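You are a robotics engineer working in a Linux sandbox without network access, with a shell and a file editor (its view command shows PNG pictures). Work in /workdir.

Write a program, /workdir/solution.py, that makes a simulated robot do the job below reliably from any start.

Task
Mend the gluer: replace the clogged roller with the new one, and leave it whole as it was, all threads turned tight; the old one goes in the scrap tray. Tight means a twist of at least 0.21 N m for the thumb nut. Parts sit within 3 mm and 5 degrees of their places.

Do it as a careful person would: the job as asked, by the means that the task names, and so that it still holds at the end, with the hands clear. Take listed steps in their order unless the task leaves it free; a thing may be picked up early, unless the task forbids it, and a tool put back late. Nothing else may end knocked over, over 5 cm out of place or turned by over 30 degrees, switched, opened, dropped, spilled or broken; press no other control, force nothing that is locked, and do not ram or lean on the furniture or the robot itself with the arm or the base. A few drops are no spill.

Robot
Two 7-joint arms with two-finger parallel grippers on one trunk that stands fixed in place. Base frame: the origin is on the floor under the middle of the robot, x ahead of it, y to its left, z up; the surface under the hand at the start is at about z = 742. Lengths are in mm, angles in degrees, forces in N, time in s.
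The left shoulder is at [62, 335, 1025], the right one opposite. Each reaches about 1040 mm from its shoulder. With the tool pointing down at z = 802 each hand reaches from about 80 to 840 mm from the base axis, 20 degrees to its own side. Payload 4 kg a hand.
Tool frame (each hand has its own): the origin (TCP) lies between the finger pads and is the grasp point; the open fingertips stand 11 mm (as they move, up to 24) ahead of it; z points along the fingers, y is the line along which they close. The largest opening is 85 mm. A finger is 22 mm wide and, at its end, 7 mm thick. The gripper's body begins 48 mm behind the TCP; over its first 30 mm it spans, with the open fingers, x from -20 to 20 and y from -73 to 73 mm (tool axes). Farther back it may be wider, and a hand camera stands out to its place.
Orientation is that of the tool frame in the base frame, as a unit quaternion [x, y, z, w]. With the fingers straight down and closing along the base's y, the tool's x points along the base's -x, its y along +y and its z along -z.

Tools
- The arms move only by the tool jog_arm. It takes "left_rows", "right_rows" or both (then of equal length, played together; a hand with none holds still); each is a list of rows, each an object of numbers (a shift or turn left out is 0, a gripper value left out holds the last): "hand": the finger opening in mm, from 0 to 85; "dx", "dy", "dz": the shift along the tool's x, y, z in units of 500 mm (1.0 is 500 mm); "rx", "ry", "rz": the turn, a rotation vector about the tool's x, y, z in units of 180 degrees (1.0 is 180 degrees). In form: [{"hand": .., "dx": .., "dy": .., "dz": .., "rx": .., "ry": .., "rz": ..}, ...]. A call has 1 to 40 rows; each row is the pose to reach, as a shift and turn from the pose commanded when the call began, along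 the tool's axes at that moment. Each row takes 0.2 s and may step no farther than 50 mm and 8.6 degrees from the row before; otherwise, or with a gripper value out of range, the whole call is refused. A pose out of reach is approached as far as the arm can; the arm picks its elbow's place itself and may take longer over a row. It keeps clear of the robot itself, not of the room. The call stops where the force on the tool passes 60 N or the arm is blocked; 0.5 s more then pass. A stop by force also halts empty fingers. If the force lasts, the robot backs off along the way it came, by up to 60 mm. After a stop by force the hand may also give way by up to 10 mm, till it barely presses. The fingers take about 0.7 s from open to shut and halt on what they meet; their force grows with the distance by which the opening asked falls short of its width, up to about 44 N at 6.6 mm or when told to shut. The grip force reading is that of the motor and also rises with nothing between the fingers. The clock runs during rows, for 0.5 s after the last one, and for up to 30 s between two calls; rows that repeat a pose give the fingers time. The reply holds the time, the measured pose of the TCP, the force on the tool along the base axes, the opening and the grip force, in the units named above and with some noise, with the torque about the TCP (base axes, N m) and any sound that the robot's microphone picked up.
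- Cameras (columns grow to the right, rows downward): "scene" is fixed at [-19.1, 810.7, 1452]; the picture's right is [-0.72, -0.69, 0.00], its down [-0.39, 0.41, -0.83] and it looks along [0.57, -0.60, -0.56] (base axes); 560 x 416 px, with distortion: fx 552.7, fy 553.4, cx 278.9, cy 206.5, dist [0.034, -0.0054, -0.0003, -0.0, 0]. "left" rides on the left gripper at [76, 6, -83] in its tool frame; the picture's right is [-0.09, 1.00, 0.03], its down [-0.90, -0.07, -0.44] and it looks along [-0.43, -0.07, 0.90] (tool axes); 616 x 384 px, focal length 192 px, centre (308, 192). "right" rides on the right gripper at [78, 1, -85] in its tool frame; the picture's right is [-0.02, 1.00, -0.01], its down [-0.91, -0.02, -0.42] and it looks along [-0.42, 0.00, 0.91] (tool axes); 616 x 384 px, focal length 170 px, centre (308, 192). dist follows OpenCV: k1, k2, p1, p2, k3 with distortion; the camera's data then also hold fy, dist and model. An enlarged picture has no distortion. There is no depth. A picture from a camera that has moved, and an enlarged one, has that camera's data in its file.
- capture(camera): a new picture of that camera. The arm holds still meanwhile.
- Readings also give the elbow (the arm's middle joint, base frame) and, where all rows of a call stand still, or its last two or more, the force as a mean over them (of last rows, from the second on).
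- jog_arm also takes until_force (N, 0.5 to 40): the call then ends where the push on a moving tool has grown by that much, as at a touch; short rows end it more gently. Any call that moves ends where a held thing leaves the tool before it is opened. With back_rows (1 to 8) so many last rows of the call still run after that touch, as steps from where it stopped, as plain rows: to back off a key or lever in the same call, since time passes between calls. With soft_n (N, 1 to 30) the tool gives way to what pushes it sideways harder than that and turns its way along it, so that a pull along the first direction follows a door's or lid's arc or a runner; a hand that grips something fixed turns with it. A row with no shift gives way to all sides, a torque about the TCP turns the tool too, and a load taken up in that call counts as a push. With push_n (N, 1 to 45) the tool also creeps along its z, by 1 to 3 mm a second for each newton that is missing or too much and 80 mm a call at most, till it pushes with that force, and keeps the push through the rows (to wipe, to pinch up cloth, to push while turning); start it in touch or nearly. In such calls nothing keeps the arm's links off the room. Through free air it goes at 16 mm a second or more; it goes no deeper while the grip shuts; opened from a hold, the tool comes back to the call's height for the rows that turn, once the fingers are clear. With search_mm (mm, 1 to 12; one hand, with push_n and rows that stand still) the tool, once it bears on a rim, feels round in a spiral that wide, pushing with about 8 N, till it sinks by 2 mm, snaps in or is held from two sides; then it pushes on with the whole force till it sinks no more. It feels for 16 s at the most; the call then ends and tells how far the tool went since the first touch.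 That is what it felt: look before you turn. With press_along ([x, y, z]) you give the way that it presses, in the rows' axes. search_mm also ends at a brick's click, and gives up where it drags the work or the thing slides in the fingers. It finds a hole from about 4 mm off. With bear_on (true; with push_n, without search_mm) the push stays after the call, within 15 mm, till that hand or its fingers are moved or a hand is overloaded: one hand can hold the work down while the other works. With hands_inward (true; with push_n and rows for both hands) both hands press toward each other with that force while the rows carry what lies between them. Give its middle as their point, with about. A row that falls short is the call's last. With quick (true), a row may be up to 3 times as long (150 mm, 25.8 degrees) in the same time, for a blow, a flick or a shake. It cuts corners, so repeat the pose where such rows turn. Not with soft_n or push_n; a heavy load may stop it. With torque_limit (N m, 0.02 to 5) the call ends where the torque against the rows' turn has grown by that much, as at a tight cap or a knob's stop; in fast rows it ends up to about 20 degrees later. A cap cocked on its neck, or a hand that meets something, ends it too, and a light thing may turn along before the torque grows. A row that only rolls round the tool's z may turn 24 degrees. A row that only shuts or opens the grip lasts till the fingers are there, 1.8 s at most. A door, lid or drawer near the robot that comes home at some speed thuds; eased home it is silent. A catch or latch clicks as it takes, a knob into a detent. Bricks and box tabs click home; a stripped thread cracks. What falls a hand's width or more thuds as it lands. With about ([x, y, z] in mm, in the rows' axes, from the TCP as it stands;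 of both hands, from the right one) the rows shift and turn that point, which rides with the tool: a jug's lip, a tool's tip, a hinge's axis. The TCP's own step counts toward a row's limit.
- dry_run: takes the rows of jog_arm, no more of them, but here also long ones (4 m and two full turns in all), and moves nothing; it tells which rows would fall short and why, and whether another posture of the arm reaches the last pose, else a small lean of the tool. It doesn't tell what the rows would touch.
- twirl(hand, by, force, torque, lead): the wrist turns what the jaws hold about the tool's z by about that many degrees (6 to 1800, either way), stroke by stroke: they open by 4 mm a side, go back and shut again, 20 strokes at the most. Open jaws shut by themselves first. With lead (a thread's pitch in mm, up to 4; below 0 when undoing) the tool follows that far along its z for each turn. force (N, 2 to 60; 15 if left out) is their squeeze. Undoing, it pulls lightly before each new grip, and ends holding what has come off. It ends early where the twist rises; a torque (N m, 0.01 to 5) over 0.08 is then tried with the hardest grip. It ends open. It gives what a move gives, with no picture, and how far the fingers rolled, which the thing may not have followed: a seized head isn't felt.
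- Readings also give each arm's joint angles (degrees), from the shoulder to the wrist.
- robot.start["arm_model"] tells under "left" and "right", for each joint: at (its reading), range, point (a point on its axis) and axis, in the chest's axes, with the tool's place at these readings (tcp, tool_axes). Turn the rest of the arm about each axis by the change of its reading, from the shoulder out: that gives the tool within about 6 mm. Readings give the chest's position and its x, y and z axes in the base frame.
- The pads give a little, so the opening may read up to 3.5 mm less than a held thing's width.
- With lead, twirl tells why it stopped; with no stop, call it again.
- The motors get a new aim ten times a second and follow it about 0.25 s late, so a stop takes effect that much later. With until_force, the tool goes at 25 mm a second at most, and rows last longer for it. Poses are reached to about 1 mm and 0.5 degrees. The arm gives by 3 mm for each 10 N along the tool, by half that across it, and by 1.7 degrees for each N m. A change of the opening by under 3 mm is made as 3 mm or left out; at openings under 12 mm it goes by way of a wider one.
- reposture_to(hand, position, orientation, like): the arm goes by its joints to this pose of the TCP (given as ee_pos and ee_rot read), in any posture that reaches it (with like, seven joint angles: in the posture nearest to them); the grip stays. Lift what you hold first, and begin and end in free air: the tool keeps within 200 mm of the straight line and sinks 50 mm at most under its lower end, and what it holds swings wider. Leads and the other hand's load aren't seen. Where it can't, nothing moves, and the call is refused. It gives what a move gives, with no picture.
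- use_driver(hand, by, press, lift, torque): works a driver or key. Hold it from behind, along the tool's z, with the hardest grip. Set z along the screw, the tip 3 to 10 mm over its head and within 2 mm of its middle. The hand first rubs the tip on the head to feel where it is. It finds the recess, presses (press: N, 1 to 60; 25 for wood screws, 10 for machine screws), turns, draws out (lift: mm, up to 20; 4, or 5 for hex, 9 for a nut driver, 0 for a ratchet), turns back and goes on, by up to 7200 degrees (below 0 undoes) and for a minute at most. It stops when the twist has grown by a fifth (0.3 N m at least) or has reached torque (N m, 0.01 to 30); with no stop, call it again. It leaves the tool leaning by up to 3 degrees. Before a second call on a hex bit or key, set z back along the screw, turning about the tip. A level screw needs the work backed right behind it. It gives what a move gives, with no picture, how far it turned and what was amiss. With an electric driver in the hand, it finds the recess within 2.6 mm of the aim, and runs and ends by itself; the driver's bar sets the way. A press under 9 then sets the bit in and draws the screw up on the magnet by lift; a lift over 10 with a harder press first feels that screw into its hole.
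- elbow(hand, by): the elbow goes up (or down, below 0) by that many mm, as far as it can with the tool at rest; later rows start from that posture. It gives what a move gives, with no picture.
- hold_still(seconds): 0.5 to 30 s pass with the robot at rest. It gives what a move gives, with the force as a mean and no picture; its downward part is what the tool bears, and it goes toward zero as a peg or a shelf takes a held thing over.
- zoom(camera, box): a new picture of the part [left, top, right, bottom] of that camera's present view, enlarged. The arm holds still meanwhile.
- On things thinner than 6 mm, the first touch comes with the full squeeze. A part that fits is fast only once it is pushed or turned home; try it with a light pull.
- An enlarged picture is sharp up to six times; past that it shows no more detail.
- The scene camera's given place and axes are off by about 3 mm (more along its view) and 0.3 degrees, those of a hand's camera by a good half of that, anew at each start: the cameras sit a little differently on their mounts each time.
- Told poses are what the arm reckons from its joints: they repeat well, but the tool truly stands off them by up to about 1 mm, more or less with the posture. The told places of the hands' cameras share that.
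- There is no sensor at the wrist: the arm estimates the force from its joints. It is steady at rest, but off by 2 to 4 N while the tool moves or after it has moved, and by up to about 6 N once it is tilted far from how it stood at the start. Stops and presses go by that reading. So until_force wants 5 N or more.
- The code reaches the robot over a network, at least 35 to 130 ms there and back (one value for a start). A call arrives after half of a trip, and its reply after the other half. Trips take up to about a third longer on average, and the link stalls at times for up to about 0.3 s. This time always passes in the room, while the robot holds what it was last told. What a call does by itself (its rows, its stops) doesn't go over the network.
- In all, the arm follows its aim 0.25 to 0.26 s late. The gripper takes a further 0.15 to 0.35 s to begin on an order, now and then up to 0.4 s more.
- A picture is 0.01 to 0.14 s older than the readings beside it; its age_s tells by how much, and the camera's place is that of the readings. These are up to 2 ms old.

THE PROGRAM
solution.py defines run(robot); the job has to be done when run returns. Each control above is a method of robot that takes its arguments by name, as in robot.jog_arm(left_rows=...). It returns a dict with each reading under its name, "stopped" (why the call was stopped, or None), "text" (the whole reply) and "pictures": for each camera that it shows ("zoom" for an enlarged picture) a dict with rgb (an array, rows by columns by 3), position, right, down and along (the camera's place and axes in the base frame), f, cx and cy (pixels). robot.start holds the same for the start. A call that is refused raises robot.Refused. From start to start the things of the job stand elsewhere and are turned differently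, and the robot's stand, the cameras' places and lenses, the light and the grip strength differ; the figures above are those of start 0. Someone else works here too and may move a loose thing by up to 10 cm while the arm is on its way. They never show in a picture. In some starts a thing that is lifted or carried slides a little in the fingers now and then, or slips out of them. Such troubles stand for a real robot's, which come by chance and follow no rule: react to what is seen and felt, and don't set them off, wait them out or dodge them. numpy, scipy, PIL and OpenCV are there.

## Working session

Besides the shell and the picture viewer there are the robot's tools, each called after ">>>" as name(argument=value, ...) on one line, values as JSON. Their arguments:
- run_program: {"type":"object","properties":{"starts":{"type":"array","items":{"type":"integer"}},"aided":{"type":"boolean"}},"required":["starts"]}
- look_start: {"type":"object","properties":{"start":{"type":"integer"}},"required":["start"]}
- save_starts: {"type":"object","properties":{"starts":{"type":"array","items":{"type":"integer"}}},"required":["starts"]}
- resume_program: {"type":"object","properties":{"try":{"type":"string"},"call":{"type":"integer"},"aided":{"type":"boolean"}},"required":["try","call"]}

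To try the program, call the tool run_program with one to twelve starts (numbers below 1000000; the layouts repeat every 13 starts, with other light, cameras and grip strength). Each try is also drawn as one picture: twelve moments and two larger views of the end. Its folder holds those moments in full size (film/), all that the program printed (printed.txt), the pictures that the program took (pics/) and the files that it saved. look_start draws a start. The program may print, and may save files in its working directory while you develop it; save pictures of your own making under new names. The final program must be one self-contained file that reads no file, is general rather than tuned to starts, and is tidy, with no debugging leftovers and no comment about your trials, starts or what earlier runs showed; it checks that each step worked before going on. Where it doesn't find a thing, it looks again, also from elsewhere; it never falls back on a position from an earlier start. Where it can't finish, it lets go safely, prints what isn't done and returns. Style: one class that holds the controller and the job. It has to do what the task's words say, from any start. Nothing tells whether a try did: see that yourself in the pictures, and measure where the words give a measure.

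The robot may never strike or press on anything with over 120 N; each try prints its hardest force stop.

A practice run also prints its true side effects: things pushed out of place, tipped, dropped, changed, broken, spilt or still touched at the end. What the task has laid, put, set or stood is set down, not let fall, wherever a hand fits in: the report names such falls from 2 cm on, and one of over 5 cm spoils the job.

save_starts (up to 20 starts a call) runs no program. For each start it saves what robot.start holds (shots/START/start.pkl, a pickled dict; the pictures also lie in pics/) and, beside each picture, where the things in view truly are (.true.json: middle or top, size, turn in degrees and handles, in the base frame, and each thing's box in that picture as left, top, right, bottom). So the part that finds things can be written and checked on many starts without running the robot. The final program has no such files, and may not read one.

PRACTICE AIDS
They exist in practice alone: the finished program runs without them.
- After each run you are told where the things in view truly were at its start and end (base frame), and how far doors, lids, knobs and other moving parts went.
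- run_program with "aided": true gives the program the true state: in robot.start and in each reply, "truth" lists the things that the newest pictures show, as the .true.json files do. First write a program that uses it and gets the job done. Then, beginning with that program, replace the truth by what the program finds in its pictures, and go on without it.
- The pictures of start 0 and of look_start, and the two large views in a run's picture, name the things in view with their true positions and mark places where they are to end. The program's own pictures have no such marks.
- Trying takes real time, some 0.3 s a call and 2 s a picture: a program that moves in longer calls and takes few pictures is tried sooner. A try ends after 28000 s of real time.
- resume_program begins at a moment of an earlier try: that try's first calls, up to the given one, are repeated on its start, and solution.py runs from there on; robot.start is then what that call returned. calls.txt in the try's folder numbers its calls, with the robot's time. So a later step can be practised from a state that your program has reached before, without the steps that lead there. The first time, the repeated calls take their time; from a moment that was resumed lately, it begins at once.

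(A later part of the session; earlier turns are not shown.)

```bash
cd /workdir && cat src/30_parts.py src/40_vision.py
```

```text
# ------------------------------------------------------------------------------------- the gluer, at nominal size
# Its frame: x along the rollers, y toward the motor, z up from the bench under the middle of the rollers.

WALL_X, WALL_TOP, STRAP_TOP = 76.5, 100.5, 108.2
STUD_Y, STUD_TOP, PITCH, THREAD = 45.3, 121.3, 1.25, 8.0
ROLLER_RADIUS, NUT_HEIGHT, TRAY_FLOOR = 20.7, 19.0, 3.5


def frame_solids():
    solids = [box((-113.2, 113.2), (-80.2, 141.7), (0, 10.9), GREEN, 1.5),
              box((-70.9, 70.9), (-54.2, 54.2), (10.9, 15), PLAIN),
              turned(0, (-64, 40.6), 30, BLUE, (103.9, 43.8)),
              turned(0, (40.6, 47.3), (30, 23.4), BLUE, (103.9, 43.8)),
              box((-96.2, -66.2), (80.7, 129.3), (10.9, 63.3), ORANGE, 3),
              box((-96.6, -82.8), (-18.8, 80.7), (10.9, 34.1), ORANGE, 3)]
    cheek = np.array([(9.9, 37.9), (58.5, 37.9), (58.5, WALL_TOP), (12.85, WALL_TOP), (9.9, 97.55)])
    for side in (1, -1):
        wall, stud = (side * 70.9, side * 82.15), (side * WALL_X, side * STUD_Y)
        solids += [box(wall, (-58.5, 58.5), (10.9, 37.9), GREEN, 0.7),
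                   prism(0, wall, cheek, GREEN, 0.7),
                   prism(0, wall, cheek * [-1, 1], GREEN, 0.7),
                   turned(2, (WALL_TOP, STUD_TOP - 0.9), 3.72, PLAIN, stud, 16),
                   turned(2, (STUD_TOP - 0.9, STUD_TOP), (3.72, 2.82), PLAIN, stud, 16),
                   box((-70.9, 70.9), (side * 54.2, side * 57.1), (10.9, 43.6), PLAIN)]
    return solids


def roller_solids(colour):
    solids = [turned(0, (-50.2, 50.2), ROLLER_RADIUS, colour, sides=40)]
    for side in (1, -1):
        solids += [turned(0, (side * 50.2, side * 52.05), (ROLLER_RADIUS, 18.85), colour, sides=40),
                   turned(0, (side * 52.05, side * 65.2), 5.66, PLAIN, sides=16),
                   turned(0, (side * 65.2, side * 68.0), 12.6, PLAIN, sides=28),
                   turned(0, (side * 68.0, side * 82.3), 9.4, GREY, sides=24)]
    return solids


def spacer_solids():
    """The block that slides in a wall's slot, its two flanges, and the tab that points outward along x."""
    return [box((-6.35, 6.35), (-9.35, 9.35), (-12.35, 12.35), GREY, 0.5),
            box((-10.2, -6.35), (-14.1, 14.1), (-6.7, 6.7), GREY, 0.3),
            box((6.35, 10.2), (-14.1, 14.1), (-6.7, 6.7), GREY, 0.3),
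            box((6.35, 30.9), (-6.55, 6.55), (-12.35, 12.35), GREY, 1.2)]


def bridge_solids():
    solids = [box((-84.3, 84.3), (-7.45, 7.45), (14.1, 31.1), GREY, 1.5)]
    strap = np.array([(66.2, 16.1), (86.9, 16.1), (86.9, 55.9), (84.4, 58.4), (68.7, 58.4), (66.2, 55.9)])
    for side in (1, -1):
        solids += [box((side * 71.1, side * 84.3), (-7.45, 7.45), (7.7, 14.1), GREY, 0.7),
                   box((side * 70.9, side * 86.9), (-16.1, 16.1), (0, 7.7), GREY),
                   prism(2, (0, 7.7), strap * [side, 1], GREY),
                   prism(2, (0, 7.7), strap * [side, -1], GREY),
                   turned(2, (-0.05, 7.75), 4.7, PLAIN, (side * WALL_X, side * STUD_Y), 24)]
    return solids


def nut_solids():
    top = NUT_HEIGHT / 2
    return [turned(2, (-top, -3.4), 10.1, BLACK, sides=24),
            turned(2, (-3.4, top), 13.2, BLACK, sides=50),
            turned(2, (-top - 0.05, top + 0.05), 4.05, PLAIN)]


def tray_shape():
    """The scrap tray at a usual size, about the middle of its foot. Only its outer edges are sharp enough to fit."""
    def rim(level, inset):
        arcs = apply(turn(z=15), ring(2, level, circle(12 - inset, 12)))
        return arcs + np.sign(arcs) * [104.4, 49.9, 0]

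    lower, upper = (np.stack([rim(level, inset), rim(level, inset + 4)], axis=1) for level, inset in ((0, 5), (36, 0)))
    walls = [loft([*lower[i - 1], *lower[i, ::-1]], [*upper[i - 1], *upper[i, ::-1]], RED) for i in range(12)]
    shape = make_shape([loft(rim(0, 5), rim(TRAY_FLOOR, 5), RED), *walls], 4.0)
    shape.edges = edge_samples([loft(rim(0, 5), rim(36, 0), RED)], 4.0)
    return shape


def fingertip(opening):
    """How far the fingertips stand ahead of the TCP."""
    return np.sqrt(57.15 ** 2 - (opening / 2 - 5.3) ** 2) - 33.0


def hand_solids(opening):
    """The gripper in its tool frame, a little oversize."""
    tip, inner = fingertip(opening), opening / 2 - 0.7
    finger = np.array([(inner, tip + 1), (inner + 9.5, tip + 1), (inner + 17, tip - 10), (inner + 17, tip - 40),
                       (inner, tip - 40)])
    links = np.array([(inner, tip - 37), (inner + 23, tip - 33), (inner + 43, -55), (2, -62), (2, -52)])
    solids = [box((-38, 38), (-50, 50), (-150, -72), PLAIN), box((-21, 21), (-30, 30), (-80, -50), PLAIN)]
    for side in (1, -1):
        solids += [prism(0, (-12.5, 12.5), finger * [side, 1], PLAIN), prism(0, (-20, 20), links * [side, 1], PLAIN)]
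    return solids


@lru_cache
def hand_points(opening, eye):
    """Points on the gripper, its camera and the wrist, in the tool frame."""
    camera = placed([box((-26, 26), (-26, 26), (-45, 10), PLAIN)], shift(*eye))
    wrist = box((-50, 90), (-50, 50), (-260, -150), PLAIN)
    return np.vstack([edge_samples(hand_solids(opening) + camera, 8), edge_samples([wrist], 25)])[:, :3]


def make_parts(scale):
    """The gluer's parts by name, at this size.

    Each has its seat in the gluer's frame, how far above that it first meets its guides (entry), the turns that leave
    it the same (twins), the ways to lie on the bench (rests) and the tool poses to hold it by, with a price each.
    """
    def kind(solids, spacing, width, holds, twins, rests, leans=(0, 12, -12, 24, -24)):
        grips = [(shift(x * scale, 0, z * scale) @ turn(z=yaw) @ turn(y=lean) @ DOWN
                  @ shift(z=depth * scale - fingertip(width * scale)), price)
                 for (x, z, depth, yaw, price), lean in product(holds, leans)]
        return dict(shape=make_shape(solids, spacing, scale), width=width * scale, grips=grips, twins=twins,
                    rests=[shift(z=height * scale) @ pose for height, pose in rests])

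    def roller(colour):
        return kind(roller_solids(colour), 2.0, 2 * ROLLER_RADIUS, [(0, 0, 12, 0, 0), (0, 0, 7, 0, 8)],
                    [turn(z=a) @ turn(x=b) for a in (0, 180) for b in range(0, 360, 15)], [(ROLLER_RADIUS, turn())])

    nut = kind(nut_solids(), 1.0, 26.3, [(0, 3, 7, 0, 0)], [turn(z=a) for a in range(0, 360, 30)],
               [(NUT_HEIGHT / 2, turn())], leans=(0,))
    spacer = kind(spacer_solids(), 1.0, 13.1, [(26, 0, 6.5, 180, 0), (26, 0, 6.5, 0, 40)], [turn(), turn(x=180)],
                  [(12.35, turn())])
    bridge = kind(bridge_solids(), 2.0, 14.9, [(0, 22.6, 8.5, 0, 0)], [turn(), turn(z=180)], [(0, turn())])
    nut_level = STRAP_TOP + NUT_HEIGHT / 2
    table = [("clogged roller", roller(PLAIN), (0, 0, 47.3), 0, WALL_TOP + 12.6),
             ("new roller", roller(GREY), (0, 0, 47.3), 0, WALL_TOP + 12.6),
             ("left spacer", spacer, (WALL_X, 0, 69.1), 180, WALL_TOP + 12.35),
             ("right spacer", spacer, (WALL_X, 0, 69.1), 0, WALL_TOP + 12.35),
             ("pressure roller", roller(RED), (0, 0, 90.6), 0, WALL_TOP + 12.6),
             ("bridge", bridge, (0, 0, WALL_TOP), 0, STUD_TOP),
             ("left nut", nut, (WALL_X, STUD_Y, nut_level), 180, STUD_TOP + NUT_HEIGHT / 2),
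             ("right nut", nut, (WALL_X, STUD_Y, nut_level), 0, STUD_TOP + NUT_HEIGHT / 2)]
    return {name: Record(name=name, seat=turn(z=yaw) @ shift(*np.multiply(place, scale)), pose=None, seated=False,
                         entry=(gate - place[2]) * scale, threaded=fields is nut, size_spread=0.0, lost=True,
                         unevenness=(5, 0, 8) if name == "new roller" else (0.5, 0.3, 0.5), **fields)
            for name, fields, place, yaw, gate in table}


def make_tray():
    return Record(name="scrap tray", shape=tray_shape(), rests=[turn()], pose=None, seated=False,
                  size_spread=0.06, unevenness=(2, 0, 0), lost=True)


# ------------------------------------------------------------------------------------------ fitting to the edges

def camera_of(picture):
    axes = Rotation.from_matrix(np.column_stack([picture[key] for key in ("right", "down", "along")]))
    return shift(*picture["position"]) @ turn(*axes.as_rotvec(degrees=True))


def make_view(picture, tool=None, opening=None):
    """A picture with its camera; that of a hand also knows the tool's pose and the gripper that stands in its way."""
    camera, rgb = camera_of(picture), np.ascontiguousarray(picture["rgb"])
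    return Record(rgb=rgb, smooth=cv2.GaussianBlur(rgb.astype(np.float32), (0, 0), 1.0), eye=camera[:3, 3],
                  axes=camera[:3, :3], f=picture["f"], centre=np.array([picture["cx"], picture["cy"]]) - 0.5,
                  size=np.array(rgb.shape[1::-1]), tool=tool,
                  screens=[] if tool is None else [(Record(solids=hand_solids(opening)), tool)])


def moved(view, motion):
    return Record(**{**vars(view), "eye": apply(motion, view.eye), "axes": motion[:3, :3] @ view.axes})


def remounted(view, mount):
    """The view with its camera moved on the hand."""
    return moved(view, view.tool @ mount @ inverse(view.tool))


def project(view, points):
    """Pixels and depths of points."""
    local = (np.asarray(points) - view.eye) @ view.axes
    depth = np.maximum(local[..., 2], 1.0)
    return view.centre + view.f * local[..., :2] / depth[..., None], depth


def in_sight(view, points, bodies=()):
    pixels, _ = project(view, points)
    seen = ((pixels > 3) & (pixels < view.size - 4)).all(1)
    seen[seen] = ~hidden([*bodies, *view.screens], view.eye, points[seen])
    return seen


def outline(shape, pose, view, others=()):
    """Points and tangents of the silhouettes and creases that the view shows of a shape."""
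    point, tangent, first, second, fillet = np.split(shape.edges, [3, 6, 9, 12], axis=1)
    sight = unit(apply(inverse(pose), view.eye) - point)
    front = (first * sight).sum(1) > 0, (second * sight).sum(1) > 0
    cosine = (first * second).sum(1, keepdims=True)
    silhouette = front[0] != front[1]
    keep = silhouette | (front[0] & (cosine[:, 0] < 0.8))
    keep[keep] = in_sight(view, apply(pose, point[keep]), [(shape, pose), *others])
    grazing = unit(np.cross(tangent, sight))
    grazing *= np.sign((grazing * (first + second)).sum(1, keepdims=True))
    outward = np.where(silhouette[:, None], grazing, unit(first + second))
    rounded = point + fillet * (outward - (first + second) / (1 + cosine))
    return apply(pose, rounded[keep]), tangent[keep] @ pose[:3, :3].T


def across(view, points, tangents):
    """Pixels, depths and the edges' normals in the picture."""
    pixels, depth = project(view, points)
    along = unit(project(view, points + 0.1 * tangents)[0] - pixels)
    return pixels, depth, along[:, ::-1] * [-1, 1]


def sample(image, pixels):
    x, y = np.moveaxis(pixels.astype(np.float32), -1, 0)
    return cv2.remap(image, x, y, cv2.INTER_LINEAR, borderMode=cv2.BORDER_REPLICATE)


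def nearby_edges(view, pixels, normals, span):
    """The strongest edges along each normal within span pixels: their offsets, and strengths between 0 and 1."""
    steps = np.arange(-span - 2, span + 3)
    line = pixels[:, None] + steps[None, :, None] * normals[:, None]
    side = (normals[:, ::-1] * [1, -1])[:, None]
    profile = np.mean([sample(view.smooth, line + k * side) for k in (-3, -1.5, 0, 1.5, 3)], axis=0)
    change = profile[:, 2:] - profile[:, :-2]
    grey = change.mean(2)
    slope = np.sqrt(grey ** 2 + 2 * ((change - grey[..., None]) ** 2).sum(2))
    left, middle, right = slope[:, :-2], slope[:, 1:-1], slope[:, 2:]
    offsets = steps[2:-2] + 0.5 * (right - left) / np.maximum(2 * middle - left - right, 1e-6)
    contrast = np.where((middle > left) & (middle >= right), middle / (profile[:, 2:-2].mean(2) + 40), 0)
    best = np.argsort(-contrast, axis=1)[:, :4]
    contrast = np.take_along_axis(contrast, best, 1)
    return np.clip(np.take_along_axis(offsets, best, 1), -99, 99), contrast ** 2 / (contrast ** 2 + 0.06 ** 2)


def edge_evidence(shape, pose, view, others, reach):
    """For the outline's points: the direction across the edge, and how far that way the picture has edges."""
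    points, tangents = outline(shape, pose, view, others)
    if len(points) < 8:
        return None
    pixels, depth, normals = across(view, points, tangents)
    grain = depth / view.f
    offsets, strength = nearby_edges(view, pixels, normals, int(np.clip(reach / np.median(grain), 4, 40)))
    slant = -((pixels - view.centre) * normals).sum(1) / view.f
    return Record(points=points, direction=np.column_stack([normals, slant]) @ view.axes.T,
                  offsets=offsets * grain[:, None], strength=strength, grain=grain)


def robust_step(evidence, jacobian, drift, spread, reach):
    """The change of the parameters that lays the outline on the edges; drift is what they have changed so far."""
    offsets, strength, grain = (np.concatenate([getattr(part, key) for part in evidence])
                                for key in ("offsets", "strength", "grain"))
    stiffness = np.diag(1 / np.maximum(spread, 1e-7) ** 2)
    trust = min(1.0, 40 * len(evidence) / len(grain)) / (0.1 ** 2 + (0.5 * grain) ** 2)
    step = np.zeros(len(spread))
    for width in np.geomspace(reach / 2, reach / 6, 6):
        misses = offsets - (jacobian @ step)[:, None]
        votes = strength * np.exp(-0.5 * (misses / np.maximum(width, 0.8 * grain)[:, None]) ** 2)
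        total = votes.sum(1)
        aim = (votes * offsets).sum(1) / np.maximum(total, 1e-12)
        weighted = jacobian.T * (trust * total / (total + 0.3))
        step = np.linalg.solve(weighted @ jacobian + stiffness, weighted @ aim - stiffness @ drift)
    misses = (offsets - (jacobian @ step)[:, None]) / np.maximum(0.5, 1.2 * grain)[:, None]
    return step, float((strength * np.exp(-0.5 * misses ** 2)).max(1).mean())


def leverage(evidence, frame):
    """How the outline moves across its edges as it shifts along, turns about and stretches along the frame's axes."""
    points, direction = apply(inverse(frame), evidence.points), evidence.direction @ frame[:3, :3]
    return np.hstack([direction, np.radians(np.cross(points, direction)), points * direction])


def motion_of(change):
    return shift(*change[:3]) @ turn(*change[3:6])


def narrowing(reach):
    return [*np.geomspace(reach, 1.5, 2 + int(1.5 * np.log2(reach))), 1.2]


def fit(shape, pose, views, spread, reach, others=(), frame=None):
    """Refines a pose that is good to about reach. Returns it with the share of the outline that lies on edges.

    spread tells how far the shape may shift along, turn about and, if given, stretch along the axes of the frame.
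    """
    frame = level_frame(pose) if frame is None else frame
    spread, drift, support = np.r_[spread, np.zeros(9 - len(spread))], np.zeros(9), 0.0
    for span in narrowing(reach):
        evidence = [part for part in (edge_evidence(shape, pose, view, others, span) for view in views) if part]
        if not evidence:
            return pose, 0.0
        step, support = robust_step(evidence, np.vstack([leverage(part, frame) for part in evidence]), drift, spread,
                                    span)
        pose = frame @ motion_of(step) @ stretch(*1 + step[6:]) @ inverse(frame) @ pose
        frame, drift = frame @ motion_of(step), drift + step
    return pose, support


def calibrate(shape, others, pose, scale, views, reach, mount=None):
    """Finds an upright shape's pose and scale from views all round it; others are the bodies that sit on it.

    If the views are a hand's and its camera's mount is given, that is refined too. Returns all three and the support.
    """
    spread = np.r_[20, 20, 20, 0, 0, 10, 0.1, np.repeat([2.0, 0.25], 3) * (mount is not None),
                   [2.0 if mount is None else 0.25] * 3 * len(views)]
    drift, support = np.zeros(len(spread)), 0.0
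    for span in [reach, *narrowing(reach)]:
        sized = pose @ stretch(scale, scale, scale)
        evidence, blocks = [], []
        for index, view in enumerate(views):
            slack = slice(13 + 3 * index, 16 + 3 * index)
            view = moved(view if mount is None else remounted(view, mount), shift(*drift[slack]))
            part = edge_evidence(shape, sized, view, [(other, sized @ seat) for other, seat in others], span)
            if part:
                block, own = np.zeros((len(part.points), len(spread))), leverage(part, pose)
                block[:, :6], block[:, 6], block[:, slack] = own[:, :6], own[:, 6:].sum(1), -part.direction
                if mount is not None:
                    bracket = shift(*apply(inverse(view.tool), view.eye))
                    block[:, 7:13] = -leverage(part, view.tool @ bracket)[:, :6]
                evidence.append(part)
                blocks.append(block)
        if not evidence:
            return pose, scale, mount, 0.0
        step, support = robust_step(evidence, np.vstack(blocks), drift, spread, span)
        pose, scale, drift = pose @ motion_of(step), scale * (1 + step[6]), drift + step
        if mount is not None:
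            mount = bracket @ motion_of(step[7:]) @ inverse(bracket) @ mount
    return pose, scale, mount, support
```

```bash
cd /workdir && cat src/50_search.py src/60_arm.py
```

```text
# ---------------------------------------------------------------------------------------------- finding by colour

# The mean and scatter of each colour's tint: log red over green, log blue over green, log brightness over the bench's.
TINTS = {GREEN: ((-0.12, -0.16, -0.55), (0.09, 0.10, 0.40)),
         BLUE: ((-0.22, 0.17, -0.70), (0.14, 0.13, 0.40)),
         ORANGE: ((0.17, -1.00, -0.20), (0.14, 0.35, 0.40)),
         RED: ((0.85, -0.20, -0.45), (0.20, 0.30, 0.50)),
         BLACK: ((0.02, -0.02, -1.10), (0.08, 0.10, 0.35)),
         GREY: ((0.03, -0.02, -0.05), (0.07, 0.09, 0.40))}


def grid_around(centre, radius, pitch):
    """A square of points in the horizontal plane through the centre, indexed by x and y."""
    steps = np.arange(-radius, radius + pitch / 2, pitch)
    return np.stack(np.meshgrid(steps, steps, 0.0, indexing="ij"), axis=-1)[:, :, 0] + centre


def fill_hull(image, pixels, value):
    cv2.fillConvexPoly(image, cv2.convexHull(np.clip(pixels, -3e4, 3e4).round().astype(np.int32)), value)


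def uncovered(view, bodies):
    """The mask of the pixels that show none of these bodies."""
    mask = np.ones(view.rgb.shape[:2], np.float32)
    for shape, pose in bodies:
        for solid in shape.solids:
            pixels, depth = project(view, apply(pose, solid.corners))
            if depth.max() > 1:
                fill_hull(mask, pixels, 0)
    return cv2.erode(mask, None, borderValue=0)


def read_colours(view, centre, known=()):
    """Gives the view its cues: how surely each pixel has each colour. Most of what lies round the centre is bench."""
    logs = np.log(view.smooth + 10)
    tint = np.dstack([logs[..., 0] - logs[..., 1], logs[..., 2] - logs[..., 1], logs.mean(2)])
    view.open = uncovered(view, [*view.screens, *known])
    pixels, _ = project(view, grid_around(centre, 260, 6))
    bench = sample(tint, pixels)[sample(view.open, pixels) == 1]
    bench = bench if len(bench) > 50 else tint[view.open == 1]
    mean, scatter = np.median(bench, axis=0), np.diag([0.04, 0.06, 0.25]) ** 2
    for _ in range(5):
        near = ((bench - mean) @ np.linalg.inv(scatter) * (bench - mean)).sum(1)
        core = bench[near <= max(6, np.percentile(near, 20))]
        mean, scatter = core.mean(0), np.cov(core.T) + np.diag([0.01, 0.015, 0.2]) ** 2
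    oddness = ((tint - mean) @ np.linalg.inv(scatter) * (tint - mean)).sum(2).astype(np.float32)
    view.wood = (cv2.medianBlur(oddness, 3) < 4.5 ** 2).astype(np.float32)
    tint[..., 2] -= mean[2]
    odds = {colour: np.exp(-0.5 * (((tint - np.float32(usual)) / np.float32(spread)) ** 2).sum(2))
            for colour, (usual, spread) in TINTS.items()}
    odds[WOOD] = 6 * np.exp(-0.3 * oddness)
    total = sum(odds.values()) + 0.03
    view.cues = {colour: odds[colour] / total for colour in odds}
    return view


def colour_at(views, colour, points):
    """How surely the views show that colour at a grid of points."""
    total, weight = 0.0, 0.2
    for view in views:
        pixels, _ = project(view, points)
        seen = sample(view.open, pixels)
        total, weight = total + seen * sample(view.cues[colour], pixels), weight + seen
    return total / weight


def search(shape, rest, views, centre, radius, yaws, count, pitch=4.0):
    """The likeliest poses of a shape that lies on the bench as rest says: its colours are there, and end there."""
    points, colours = apply(rest, shape.faces[:, :3]), shape.faces[:, 6].astype(int)
    on_top = (shape.faces[:, 3:6] @ rest[2, :3] > 0.3) & ~hidden([(shape, rest)], (0, 0, 1e4), points)
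    patches = [(points[on_top & (colours == colour)], colour, True) for colour in set(colours[on_top])]
    hull = ConvexHull((apply(rest, shape.corners)[:, None, :2] + circle(16, 12)).reshape(-1, 2))
    border = ring(2, rest[2, 3], np.vstack([np.linspace(a, b, 1 + int(length(a - b) / 6), endpoint=False)
                                            for a, b in hull.points[hull.simplices]]))
    sides = ((border[:, :2] / np.ptp(border[:, :2], axis=0)) @ circle(1, 4).T).argmax(1)
    patches += [(border[sides == side], np.bincount(colours).argmax(), False) for side in range(4)]
    grid, maps = grid_around(centre, radius, pitch), {}
    half = int(np.linalg.norm(border[:, :2], axis=1).max() / pitch) + 2
    scores = np.ones((len(yaws), *grid.shape[:2]), np.float32)
    for (index, yaw), (patch, colour, wanted) in product(enumerate(yaws), patches):
        cells = np.round(apply(turn(z=yaw), patch)[:, :2] / pitch).astype(int) + half
        levels, share = np.round(patch[:, 2] / 12) * 12, 0.0
        for level in set(levels):
            if (colour, level) not in maps:
                maps[colour, level] = colour_at(views, colour, grid + [0, 0, level])
            kernel = np.zeros((2 * half + 1,) * 2, np.float32)
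            np.add.at(kernel, tuple(cells[levels == level].T), 1 / len(cells))
            share = share + cv2.filter2D(maps[colour, level], -1, kernel, borderType=cv2.BORDER_REPLICATE)
        scores[index] *= 0.03 + (share if wanted else 1 - share)
    best = scores.max(0)
    peaks = np.argwhere(best == ndimage.maximum_filter(best, 9))
    peaks = peaks[np.argsort(-best[tuple(peaks.T)])[:count]]
    return [shift(*grid[i, j]) @ turn(z=yaws[scores[:, i, j].argmax()]) @ rest for i, j in peaks]


# -------------------------------------------------------------------------------------------------------- the job

BENCH_LEVEL = 742.0
HOVER = 50.0
SWEEP = 119.0
TIGHT = 0.21
SEEN = 0.45
MAP_PITCH = 5.0
STACK = ["left spacer", "right spacer", "pressure roller", "bridge", "left nut", "right nut"]


class GluerMender:
    """The controller and the job. One arm works at a time; a step that goes wrong raises RuntimeError."""

    def __init__(self, robot):
        self.robot = robot
        self.state = dict(robot.start)
        self.arms = [self.describe_arm("left", 1), self.describe_arm("right", -1)]
        self.held = None
        self.gluer = Record(shape=None, pose=shift(550, 0, BENCH_LEVEL), scale=1.05, lost=True)
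        self.parts, self.tray = {}, make_tray()
        self.overviews, self.grid, self.bare = [], None, None

    # ------------------------------------------------------------------------------------------------ the arms

    def describe_arm(self, side, sign):
        model, picture, tool = self.state["arm_model"][side], self.state["pictures"][side], self.told_pose(side)
        shoulder, elbow, wrist = np.array(model["point"], float)[[1, 3, 5]]
        return Record(side=side, sign=sign, tool=tool, camera=inverse(tool) @ camera_of(picture), mount=np.eye(4),
                      lens=moved(make_view(picture), inverse(tool)), calibrated=False, at_rest=False,
                      shoulder=self.state["chest position"] + shoulder @ np.array(self.state["chest axes"]),
                      upper=length(elbow - shoulder), fore=length(wrist - elbow), hand=length(model["tcp"] - wrist))

    def call(self, control, **arguments):
        self.state.update(getattr(self.robot, control)(**arguments))
        return self.state["stopped"]

    def reading(self, name):
        return np.array(self.state[f"{self.arm.side}_{name}"], float)

    def told_pose(self, side):
        rotation = Rotation.from_quat(self.state[f"{side}_ee_rot"])
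        return shift(*self.state[f"{side}_ee_pos"]) @ turn(*rotation.as_rotvec(degrees=True))

    def tool(self):
        return self.arm.tool

    @staticmethod
    def span(arm, tool):
        """From the shoulder to the wrist."""
        return tool[:3, 3] - arm.hand * tool[:3, 2] - arm.shoulder

    def roll(self, arm, tool):
        return wrap(heading(tool[:3, 0]) - heading(self.span(arm, tool)))

    def strain(self, arm, tool):
        """How awkward a tool pose is for an arm; infinite where it is beyond the arm."""
        span, roll = self.span(arm, tool), abs(self.roll(arm, tool))
        reach, lean = length(span), np.degrees(np.arccos(np.clip(-tool[2, 2], -1, 1)))
        spare = arm.upper + arm.fore - reach
        if spare < 8 or reach < 290 or roll > 155 or lean > 40:
            return np.inf
        return lean + 0.5 * max(0, 45 - spare) + 0.03 * roll + 0.4 * max(0, roll - 115)

    def within_reach(self, tool):
        """The pose, drawn toward the shoulder as far as the arm needs."""
        span = self.span(self.arm, tool)
        room = np.sqrt((self.arm.upper + self.arm.fore - 7) ** 2 - span[2] ** 2)
        return shift(*span[:2] * min(0, room / length(span[:2]) - 1)) @ tool

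    def jog(self, steps, opening=None, **options):
        """Plays rows of shift and rotation vector in the tool's axes. Returns why it stopped, if it did."""
        rows = [dict(zip(("dx", "dy", "dz", "rx", "ry", "rz"), (step / np.repeat([500, 180], 3)).tolist()),
                     **({} if opening is None else {"hand": float(opening)})) for step in steps]
        stopped = self.call("jog_arm", **{f"{self.arm.side}_rows": rows}, **options)
        self.arm.tool, self.arm.at_rest = self.told_pose(self.arm.side), False
        if self.held:
            part = self.held
            part.pose = self.tool() @ part.in_hand
            if self.reading("grip_width") < 0.75 * part.width - 2:
                self.held, part.lost = None, True
                raise RuntimeError(f"the {part.name} slipped out of the fingers")
        return stopped

    def follow(self, path, **options):
        """Moves the tool along poses, of which the first is the present one."""
        for first in range(0, len(path) - 1, 20):
            steps = [inverse(path[first]) @ pose for pose in path[first + 1:first + 21]]
            stopped = self.jog([np.r_[step[:3, 3], rotation_of(step)] for step in steps], **options)
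            if stopped:
                return stopped
        return None

    def glide(self, goal, stride=45.0, **options):
        """Moves the tool in a straight line, rolling it the way round that the wrist allows."""
        start, wrist = self.tool(), -self.arm.sign * self.reading("joint angles")[6]
        ends = []
        for pose, roll in ((start, wrist + wrap(self.roll(self.arm, start) - wrist)),
                           (goal, self.roll(self.arm, goal))):
            lean, yaw = lean_and_yaw(pose)
            unwound = heading(self.span(self.arm, pose)) + roll
            ends.append(np.r_[pose[:3, 3], unwound + wrap(yaw - unwound), lean])
        way = ends[1] - ends[0]
        count = 1 + int(max(length(way[:3]) / stride, (abs(way[3]) + length(way[4:])) / 8.4))
        return self.follow([tool_pose(at[:3], at[3], at[4:]) for at in np.linspace(*ends, count + 1)], **options)

    def is_at(self, goal, within):
        miss = inverse(goal) @ self.tool()
        return max(length(miss[:3, 3]), length(rotation_of(miss))) < within

    def move(self, goal, **options):
        """Moves the tool through free air, to within a few mm."""
        for _ in range(3):
            if self.is_at(goal, 4):
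                return
            stopped = self.glide(goal, **options)
            if stopped:
                raise RuntimeError(f"the {self.arm.side} arm was {stopped}")
        if not self.is_at(goal, 8):
            raise RuntimeError(f"the {self.arm.side} arm falls short")

    def settle(self, goal, within=0.35):
        """Brings the tool right onto a nearby pose. The arm passes over tiny steps, so each try takes a run-up."""
        for _ in range(3):
            self.follow([self.tool(), raised(goal, 2.5) @ turn(z=1.5), goal, goal, goal])
            if self.is_at(goal, within):
                return

    def set_opening(self, opening):
        self.jog([np.zeros(6)], opening)

    def travel(self, goal, **options):
        """Goes up, across and down, with the fingers and their load just clear of what lies on the way."""
        start, level = self.tool(), self.gluer.pose[2, 3] + (160 if self.gluer.lost else 50)
        way = np.linspace(start[:2, 3], goal[:2, 3], 20)
        load = apply(self.held.in_hand, self.held.shape.corners) if self.held else np.zeros((1, 3))
        for shape, pose in self.bodies(self.held):
            corners = apply(pose, shape.corners)
            near = np.linalg.norm(corners[:, None, :2] - way, axis=2).min(1) < 150
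            level = corners[near, 2].max(initial=level)
        hang = max(25, *(-(load @ pose[2, :3]).min() for pose in (start, goal)))
        for pose in (start, goal):
            self.move(self.within_reach(raised(pose, max(0, level + 18 + hang - pose[2, 3]))), **options)
        self.move(goal, **options)

    def rest(self, arm):
        """Takes an arm out to its side, clear of the work and of the other arm."""
        if not arm.at_rest:
            self.arm = arm
            self.travel(tool_pose(arm.shoulder + (280, arm.sign * 230, 70), arm.sign * 80))
            arm.at_rest = True

    def use(self, arm):
        for other in self.arms:
            if other is not arm:
                self.rest(other)
        self.arm = arm

    def use_nearest(self, point):
        self.use(min(self.arms, key=lambda arm: length(point[:2] - arm.shoulder[:2])))
```

```bash
cd /workdir && cat src/70_look.py src/80_plan.py
```

```text
    # -------------------------------------------------------------------------------------------------- seeing

    def bodies(self, without=None):
        """Shape and pose of everything whose place is known."""
        return [(thing.shape, thing.pose) for thing in (self.gluer, self.tray, *self.parts.values())
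                if thing is not without and not thing.lost]

    def look(self, points=None, margin=0.0):
        """A view from the working hand: all it sees, or these points and a margin round them, enlarged."""
        side, lens = self.arm.side, self.arm.lens
        if points is None:
            self.call("capture", camera=side)
        else:
            pixels, depth = project(lens, apply(inverse(self.tool()), points))
            border = (margin * lens.f / depth)[:, None]
            low, high = np.clip([(pixels - border).min(0), (pixels + border).max(0)], 0, lens.size)
            half = lens.size * max(1 / 6, ((high - low) / lens.size).max()) / 2
            middle = np.clip((low + high) / 2, half, lens.size - half)
            self.call("zoom", camera=side, box=np.r_[middle - half, middle + half].round().astype(int).tolist())
        picture = self.state["pictures"][side if points is None else "zoom"]
        self.arm.tool = camera_of(picture) @ inverse(self.arm.camera)
        if self.held:
            self.held.pose = self.tool() @ self.held.in_hand
        return remounted(make_view(picture, self.tool(), self.reading("grip_width")), self.arm.mount)

    def overview(self):
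        """A wide view with its colours read; the map of bare bench takes over what lies under the camera."""
        view = self.look()
        read_colours(view, self.gluer.pose[:3, 3], self.bodies())
        self.chart(view)
        return view

    def chart(self, view):
        pixels, _ = project(view, self.grid)
        steep = np.linalg.norm(self.grid[..., :2] - view.eye[:2], axis=2) < view.eye[2] - self.grid[..., 2]
        seen, wood = sample(view.open, pixels) == 1, sample(view.wood, pixels) > 0.5
        self.bare = (self.bare | seen & wood) & ~ndimage.binary_opening(seen & steep & ~wood, np.ones((3, 3)))

    def look_down_on(self, point, roll=60.0):
        """Brings a hand's camera high over a point of the bench."""
        if length(point[:2] - self.arm.shoulder[:2]) > 800:
            self.use_nearest(point)
        yaw = heading(point - self.arm.shoulder) + self.arm.sign * roll
        self.travel(self.within_reach(tool_pose((*point[:2], self.gluer.pose[2, 3] + 310), yaw) @ shift(x=-50)),
                    opening=85)

    def circle_gluer(self):
        """Takes the working hand round the gluer and yields an enlarged view of it from each side."""
        pose, scale = self.gluer.pose, self.gluer.scale
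        corners = apply(pose, scale * np.vstack([solid.corners for solid in frame_solids()]))
        middle = apply(pose, (0, 25, 0))
        first = 1 if self.roll(self.arm, self.tool()) > 0 else -1
        for roll, out, height in ((125, 70, 215), (45, -20, 250), (-45, 50, 200), (-125, 70, 235)):
            yaw = heading(middle - self.arm.shoulder) + first * roll
            self.travel(self.within_reach(tool_pose(middle + (0, 0, height), yaw) @ shift(x=out)), opening=85)
            yield self.look(corners, 12)

    def survey(self):
        """Finds the gluer, its size, the bare bench round it, the scrap tray and the new roller."""
        fitted = [(part.shape, part.seat) for name, part in make_parts(1.0).items() if name != "new roller"]
        solids = frame_solids() + [solid for shape, seat in fitted for solid in placed(shape.solids, seat)]
        whole, usual, middle = make_shape(solids, 4.0), make_shape(solids, 4.0, 1.05), self.gluer.pose[:3, 3]
        pictures = self.robot.start["pictures"]
        views = [make_view(pictures[arm.side], arm.tool, 85) for arm in self.arms]
        scene = read_colours(make_view(pictures["scene"]), middle)
        for sideways in (0, 300, -300, 0):
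            views = [read_colours(view, middle) for view in views]
            guess = search(usual, turn(), [scene, *views], middle, 750, np.arange(0, 360, 10), 1, pitch=6.0)[0]
            self.gluer.pose, close_ups = guess, []
            self.use_nearest(apply(guess, (-120, 0, 0)))
            for view in self.circle_gluer():
                close_ups.append(view)
                views.append(self.look())
            pose, scale, _, support = max((calibrate(whole, [], guess, size, views[-4:], 16) for size in
                                           (0.96, 1.05, 1.14)), key=lambda result: result[3])
            if support > SEEN:
                break
            self.look_down_on(middle + (0, sideways, 0))
            views.append(self.look())
        else:
            raise RuntimeError("the gluer is not to be seen")
        pose, scale, self.arm.mount, _ = calibrate(make_shape(frame_solids(), 2.5), fitted, pose, scale, close_ups, 5,
                                                   self.arm.mount)
        self.arm.calibrated = True
        self.gluer = Record(shape=make_shape(frame_solids(), 2.0, scale), pose=pose, scale=scale, lost=False)
        self.parts = make_parts(scale)
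        for name in ["clogged roller", *STACK]:
            part = self.parts[name]
            part.pose, part.seated, part.lost = pose @ part.seat, True, False
        self.grid = grid_around(pose[:3, 3], 550, MAP_PITCH)
        self.bare = np.zeros(self.grid.shape[:2], bool)
        self.overviews = [read_colours(view, pose[:3, 3], self.bodies()) for view in views]
        for view in self.overviews:
            self.chart(view)
        for thing in (self.tray, self.parts["new roller"]):
            thing.pose = search(thing.shape, thing.rests[0], views, pose[:3, 3], 550, np.arange(0, 180, 7.5), 1)[0]
            self.find(thing)

    def calibrate_camera(self):
        """Finds how the working hand's camera sits, by the gluer."""
        back = inverse(self.gluer.pose)
        others = [(shape, back @ pose) for shape, pose in self.bodies(self.gluer)]
        _, _, mount, support = calibrate(self.gluer.shape, others, self.gluer.pose, 1.0, list(self.circle_gluer()), 6,
                                         self.arm.mount)
        if support < SEEN:
            raise RuntimeError(f"the {self.arm.side} camera does not make out the gluer")
        self.arm.mount, self.arm.calibrated = mount, True

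    def sight(self, thing, guess, reach):
        """Takes a close look where a thing should be. Notes its pose and returns True if it is there."""
        view = self.look(apply(guess, thing.shape.corners), reach + 5)
        turning = np.degrees(reach / np.abs(thing.shape.corners).max()) / 2
        spread = [reach / 2, reach / 2, *thing.unevenness, turning, *[thing.size_spread] * 2]
        pose, support = fit(thing.shape, guess, [view], spread, reach, self.bodies(thing))
        if support > SEEN:
            thing.pose, thing.lost = pose, False
        return support > SEEN

    def find(self, thing):
        """Looks for a loose thing: round its last place, from two sides, and then all round the gluer."""
        thing.lost = True
        last = np.r_[thing.pose[:2, 3], self.gluer.pose[2, 3]]
        around = apply(self.gluer.pose, [(0, -120, 0), (-280, 0, 0), (280, 0, 0), (100, 200, 0)])
        for centre, roll in [(last, 60), (last, -60), *product(around, [60])]:
            self.look_down_on(centre, roll=roll)
            view = self.overview()
            for rest in thing.rests:
                for guess in search(thing.shape, rest, [view], centre, 240, np.arange(0, 360, 10), 2, pitch=3.0):
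                    if self.sight(thing, guess, 12):
                        return
        raise RuntimeError(f"the {thing.name} is not to be seen")

    def check_hold(self):
        """Measures how the held part lies in the fingers. Returns the view, which also shows what is below it."""
        part, lens = self.held, moved(self.arm.lens, self.tool())
        lens.screens = [(Record(solids=hand_solids(part.width)), self.tool())]
        view = self.look(outline(part.shape, part.pose, lens)[0], 22)
        tool = self.tool()
        pose, support = fit(part.shape, part.pose, [view], [0.6, 0.4, 0.3, 0.3, 0.4, 0.5], 2, frame=tool)
        slid, better = fit(part.shape, part.pose, [view], [5, 0.4, 5, 0.3, 8, 0.5], 10, frame=tool)
        if better > support + 0.05:
            pose, support = slid, better
        if support < SEEN:
            raise RuntimeError(f"the {part.name} lies askew in the fingers")
        part.pose, part.in_hand = pose, inverse(tool) @ pose
        return view

    # ------------------------------------------------------------------------------------------------ planning

    def clash(self, arm, tool, part):
        """The price of the open hand's coming near known things, or into room that no view has shown empty."""
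        points = apply(tool, hand_points(part.width + 14, tuple(arm.lens.eye)))
        price = 0.0
        for shape, pose in self.bodies(part):
            local = apply(inverse(pose), points)
            local = local[((local > shape.corners.min(0) - 4) & (local < shape.corners.max(0) + 4)).all(1)]
            if len(local):
                price += 10 * inside(shape.solids, local, 4).any() + 40 * np.sqrt(inside(shape.solids, local).sum())
        local = apply(inverse(self.gluer.pose), points)
        unknown = (local[:, 2] > 60) & (np.abs(local[:, :2]).max(1) > 160)
        for view in self.overviews:
            unknown &= sample(view.wood * view.open, project(view, points[None])[0])[0] < 0.5
        return price + 30 * unknown.mean()

    def cheapest(self, part, options):
        """Of rows of price, arm, tool poses and outcome: the outcome that costs least with strain and clashes."""
        priced = [(price + sum(max(self.strain(arm, tool), self.strain(arm, raised(tool, HOVER))) for tool in tools),
                   arm, tools, outcome) for price, arm, tools, outcome in options]
        least, best = np.inf, None
        for price, arm, tools, outcome in sorted(priced, key=lambda row: row[0])[:150]:
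            if price >= least:
                break
            price += sum(self.clash(arm, tool, part) for tool in tools)
            if price < least:
                least, best = price, outcome
        return best

    def choose_grip(self, part, goal):
        """The arm and the tool pose, in the part's frame, to take it by; if at all possible, one that fits the goal."""
        options = []
        for arm, twin, (grip, price) in product(self.arms, part.twins, part.grips):
            grip, price = twin @ grip, price + 15 * (arm is not self.arm) + 25 * (not arm.calibrated)
            if self.strain(arm, part.pose @ grip) < np.inf:
                options.append((price + 300, arm, [part.pose @ grip], (arm, grip)))
                options += [(price + extra, arm, [part.pose @ grip, end @ grip], (arm, grip))
                            for end, extra in self.variants(part, goal)]
        choice = self.cheapest(part, options)
        if choice is None:
            raise RuntimeError(f"the {part.name} is out of reach")
        return choice

    @staticmethod
    def variants(part, goal):
        """The poses that are as good as the goal; turning a part end for end has a small price."""
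        return [] if goal is None else [(goal @ twin, 5 * (twin[0, 0] < 0)) for twin in part.twins]

    def reachable(self, goals):
        """Of pairs of pose and price for the held part, the best that its arm can bring it to; or None."""
        grip = inverse(self.held.in_hand)
        return self.cheapest(self.held, [(price, self.arm, [pose @ grip], pose) for pose, price in goals])

    def clearance(self, lying):
        """Over the map: how far the held part, lying so, and the fingers would be from all that isn't bare bench."""
        part, free = self.held, self.bare.astype(np.uint8)
        for shape, pose in self.bodies(part):
            fill_hull(free, (apply(pose, shape.corners) - self.grid[0, 0])[:, 1::-1] / MAP_PITCH, 0)
        room = ndimage.distance_transform_edt(np.pad(free, 1))[1:-1, 1:-1] * MAP_PITCH
        fingers = apply(inverse(part.in_hand), box((-12, 12), np.array([-1, 1]) * (part.width / 2 + 18), (0, 1), PLAIN).corners)
        footprint = np.zeros((61, 61), np.uint8)
        fill_hull(footprint, (np.vstack([part.shape.corners, fingers]) @ lying[:3, :3].T)[:, 1::-1] / MAP_PITCH + 30, 1)
        return cv2.erode(room, footprint)

    def free_spots(self, near):
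        """Poses on the near half of the bench for the held part, priced by want of room and distance from a point."""
        part, grip = self.held, inverse(self.held.in_hand)
        lying = min((rest @ twin for rest, twin in product(part.rests, part.twins)), key=lambda pose: (pose @ grip)[2, 2])
        reach = np.linalg.norm(self.grid[..., :2] - self.arm.shoulder[:2], axis=2)
        remoteness = 0.1 * np.linalg.norm(self.grid[..., :2] - near[:2], axis=2) + np.maximum(0, abs(reach - 480) - 190)
        remoteness[apply(inverse(self.gluer.pose), self.grid)[..., 1] > 30] = np.inf
        spots = []
        for yaw in heading(self.gluer.pose[:3, 0]) - heading((lying @ grip)[:3, 0]) + np.arange(0, 360, 45):
            clearance = self.clearance(turn(z=yaw) @ lying)
            price = np.where(clearance > 12, remoteness + np.maximum(0, 32 - clearance), np.inf)
            best = np.argwhere((price == ndimage.minimum_filter(price, 5)) & (price < np.inf))
            spots += [(shift(*self.grid[i, j]) @ turn(z=yaw) @ lying, price[i, j]) for i, j in best]
        return spots

    def is_free(self, spot):
        cell = ((spot[:3, 3] - self.grid[0, 0])[:2] / MAP_PITCH).round().astype(int)
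        return self.clearance(spot)[tuple(cell)] > 0
```

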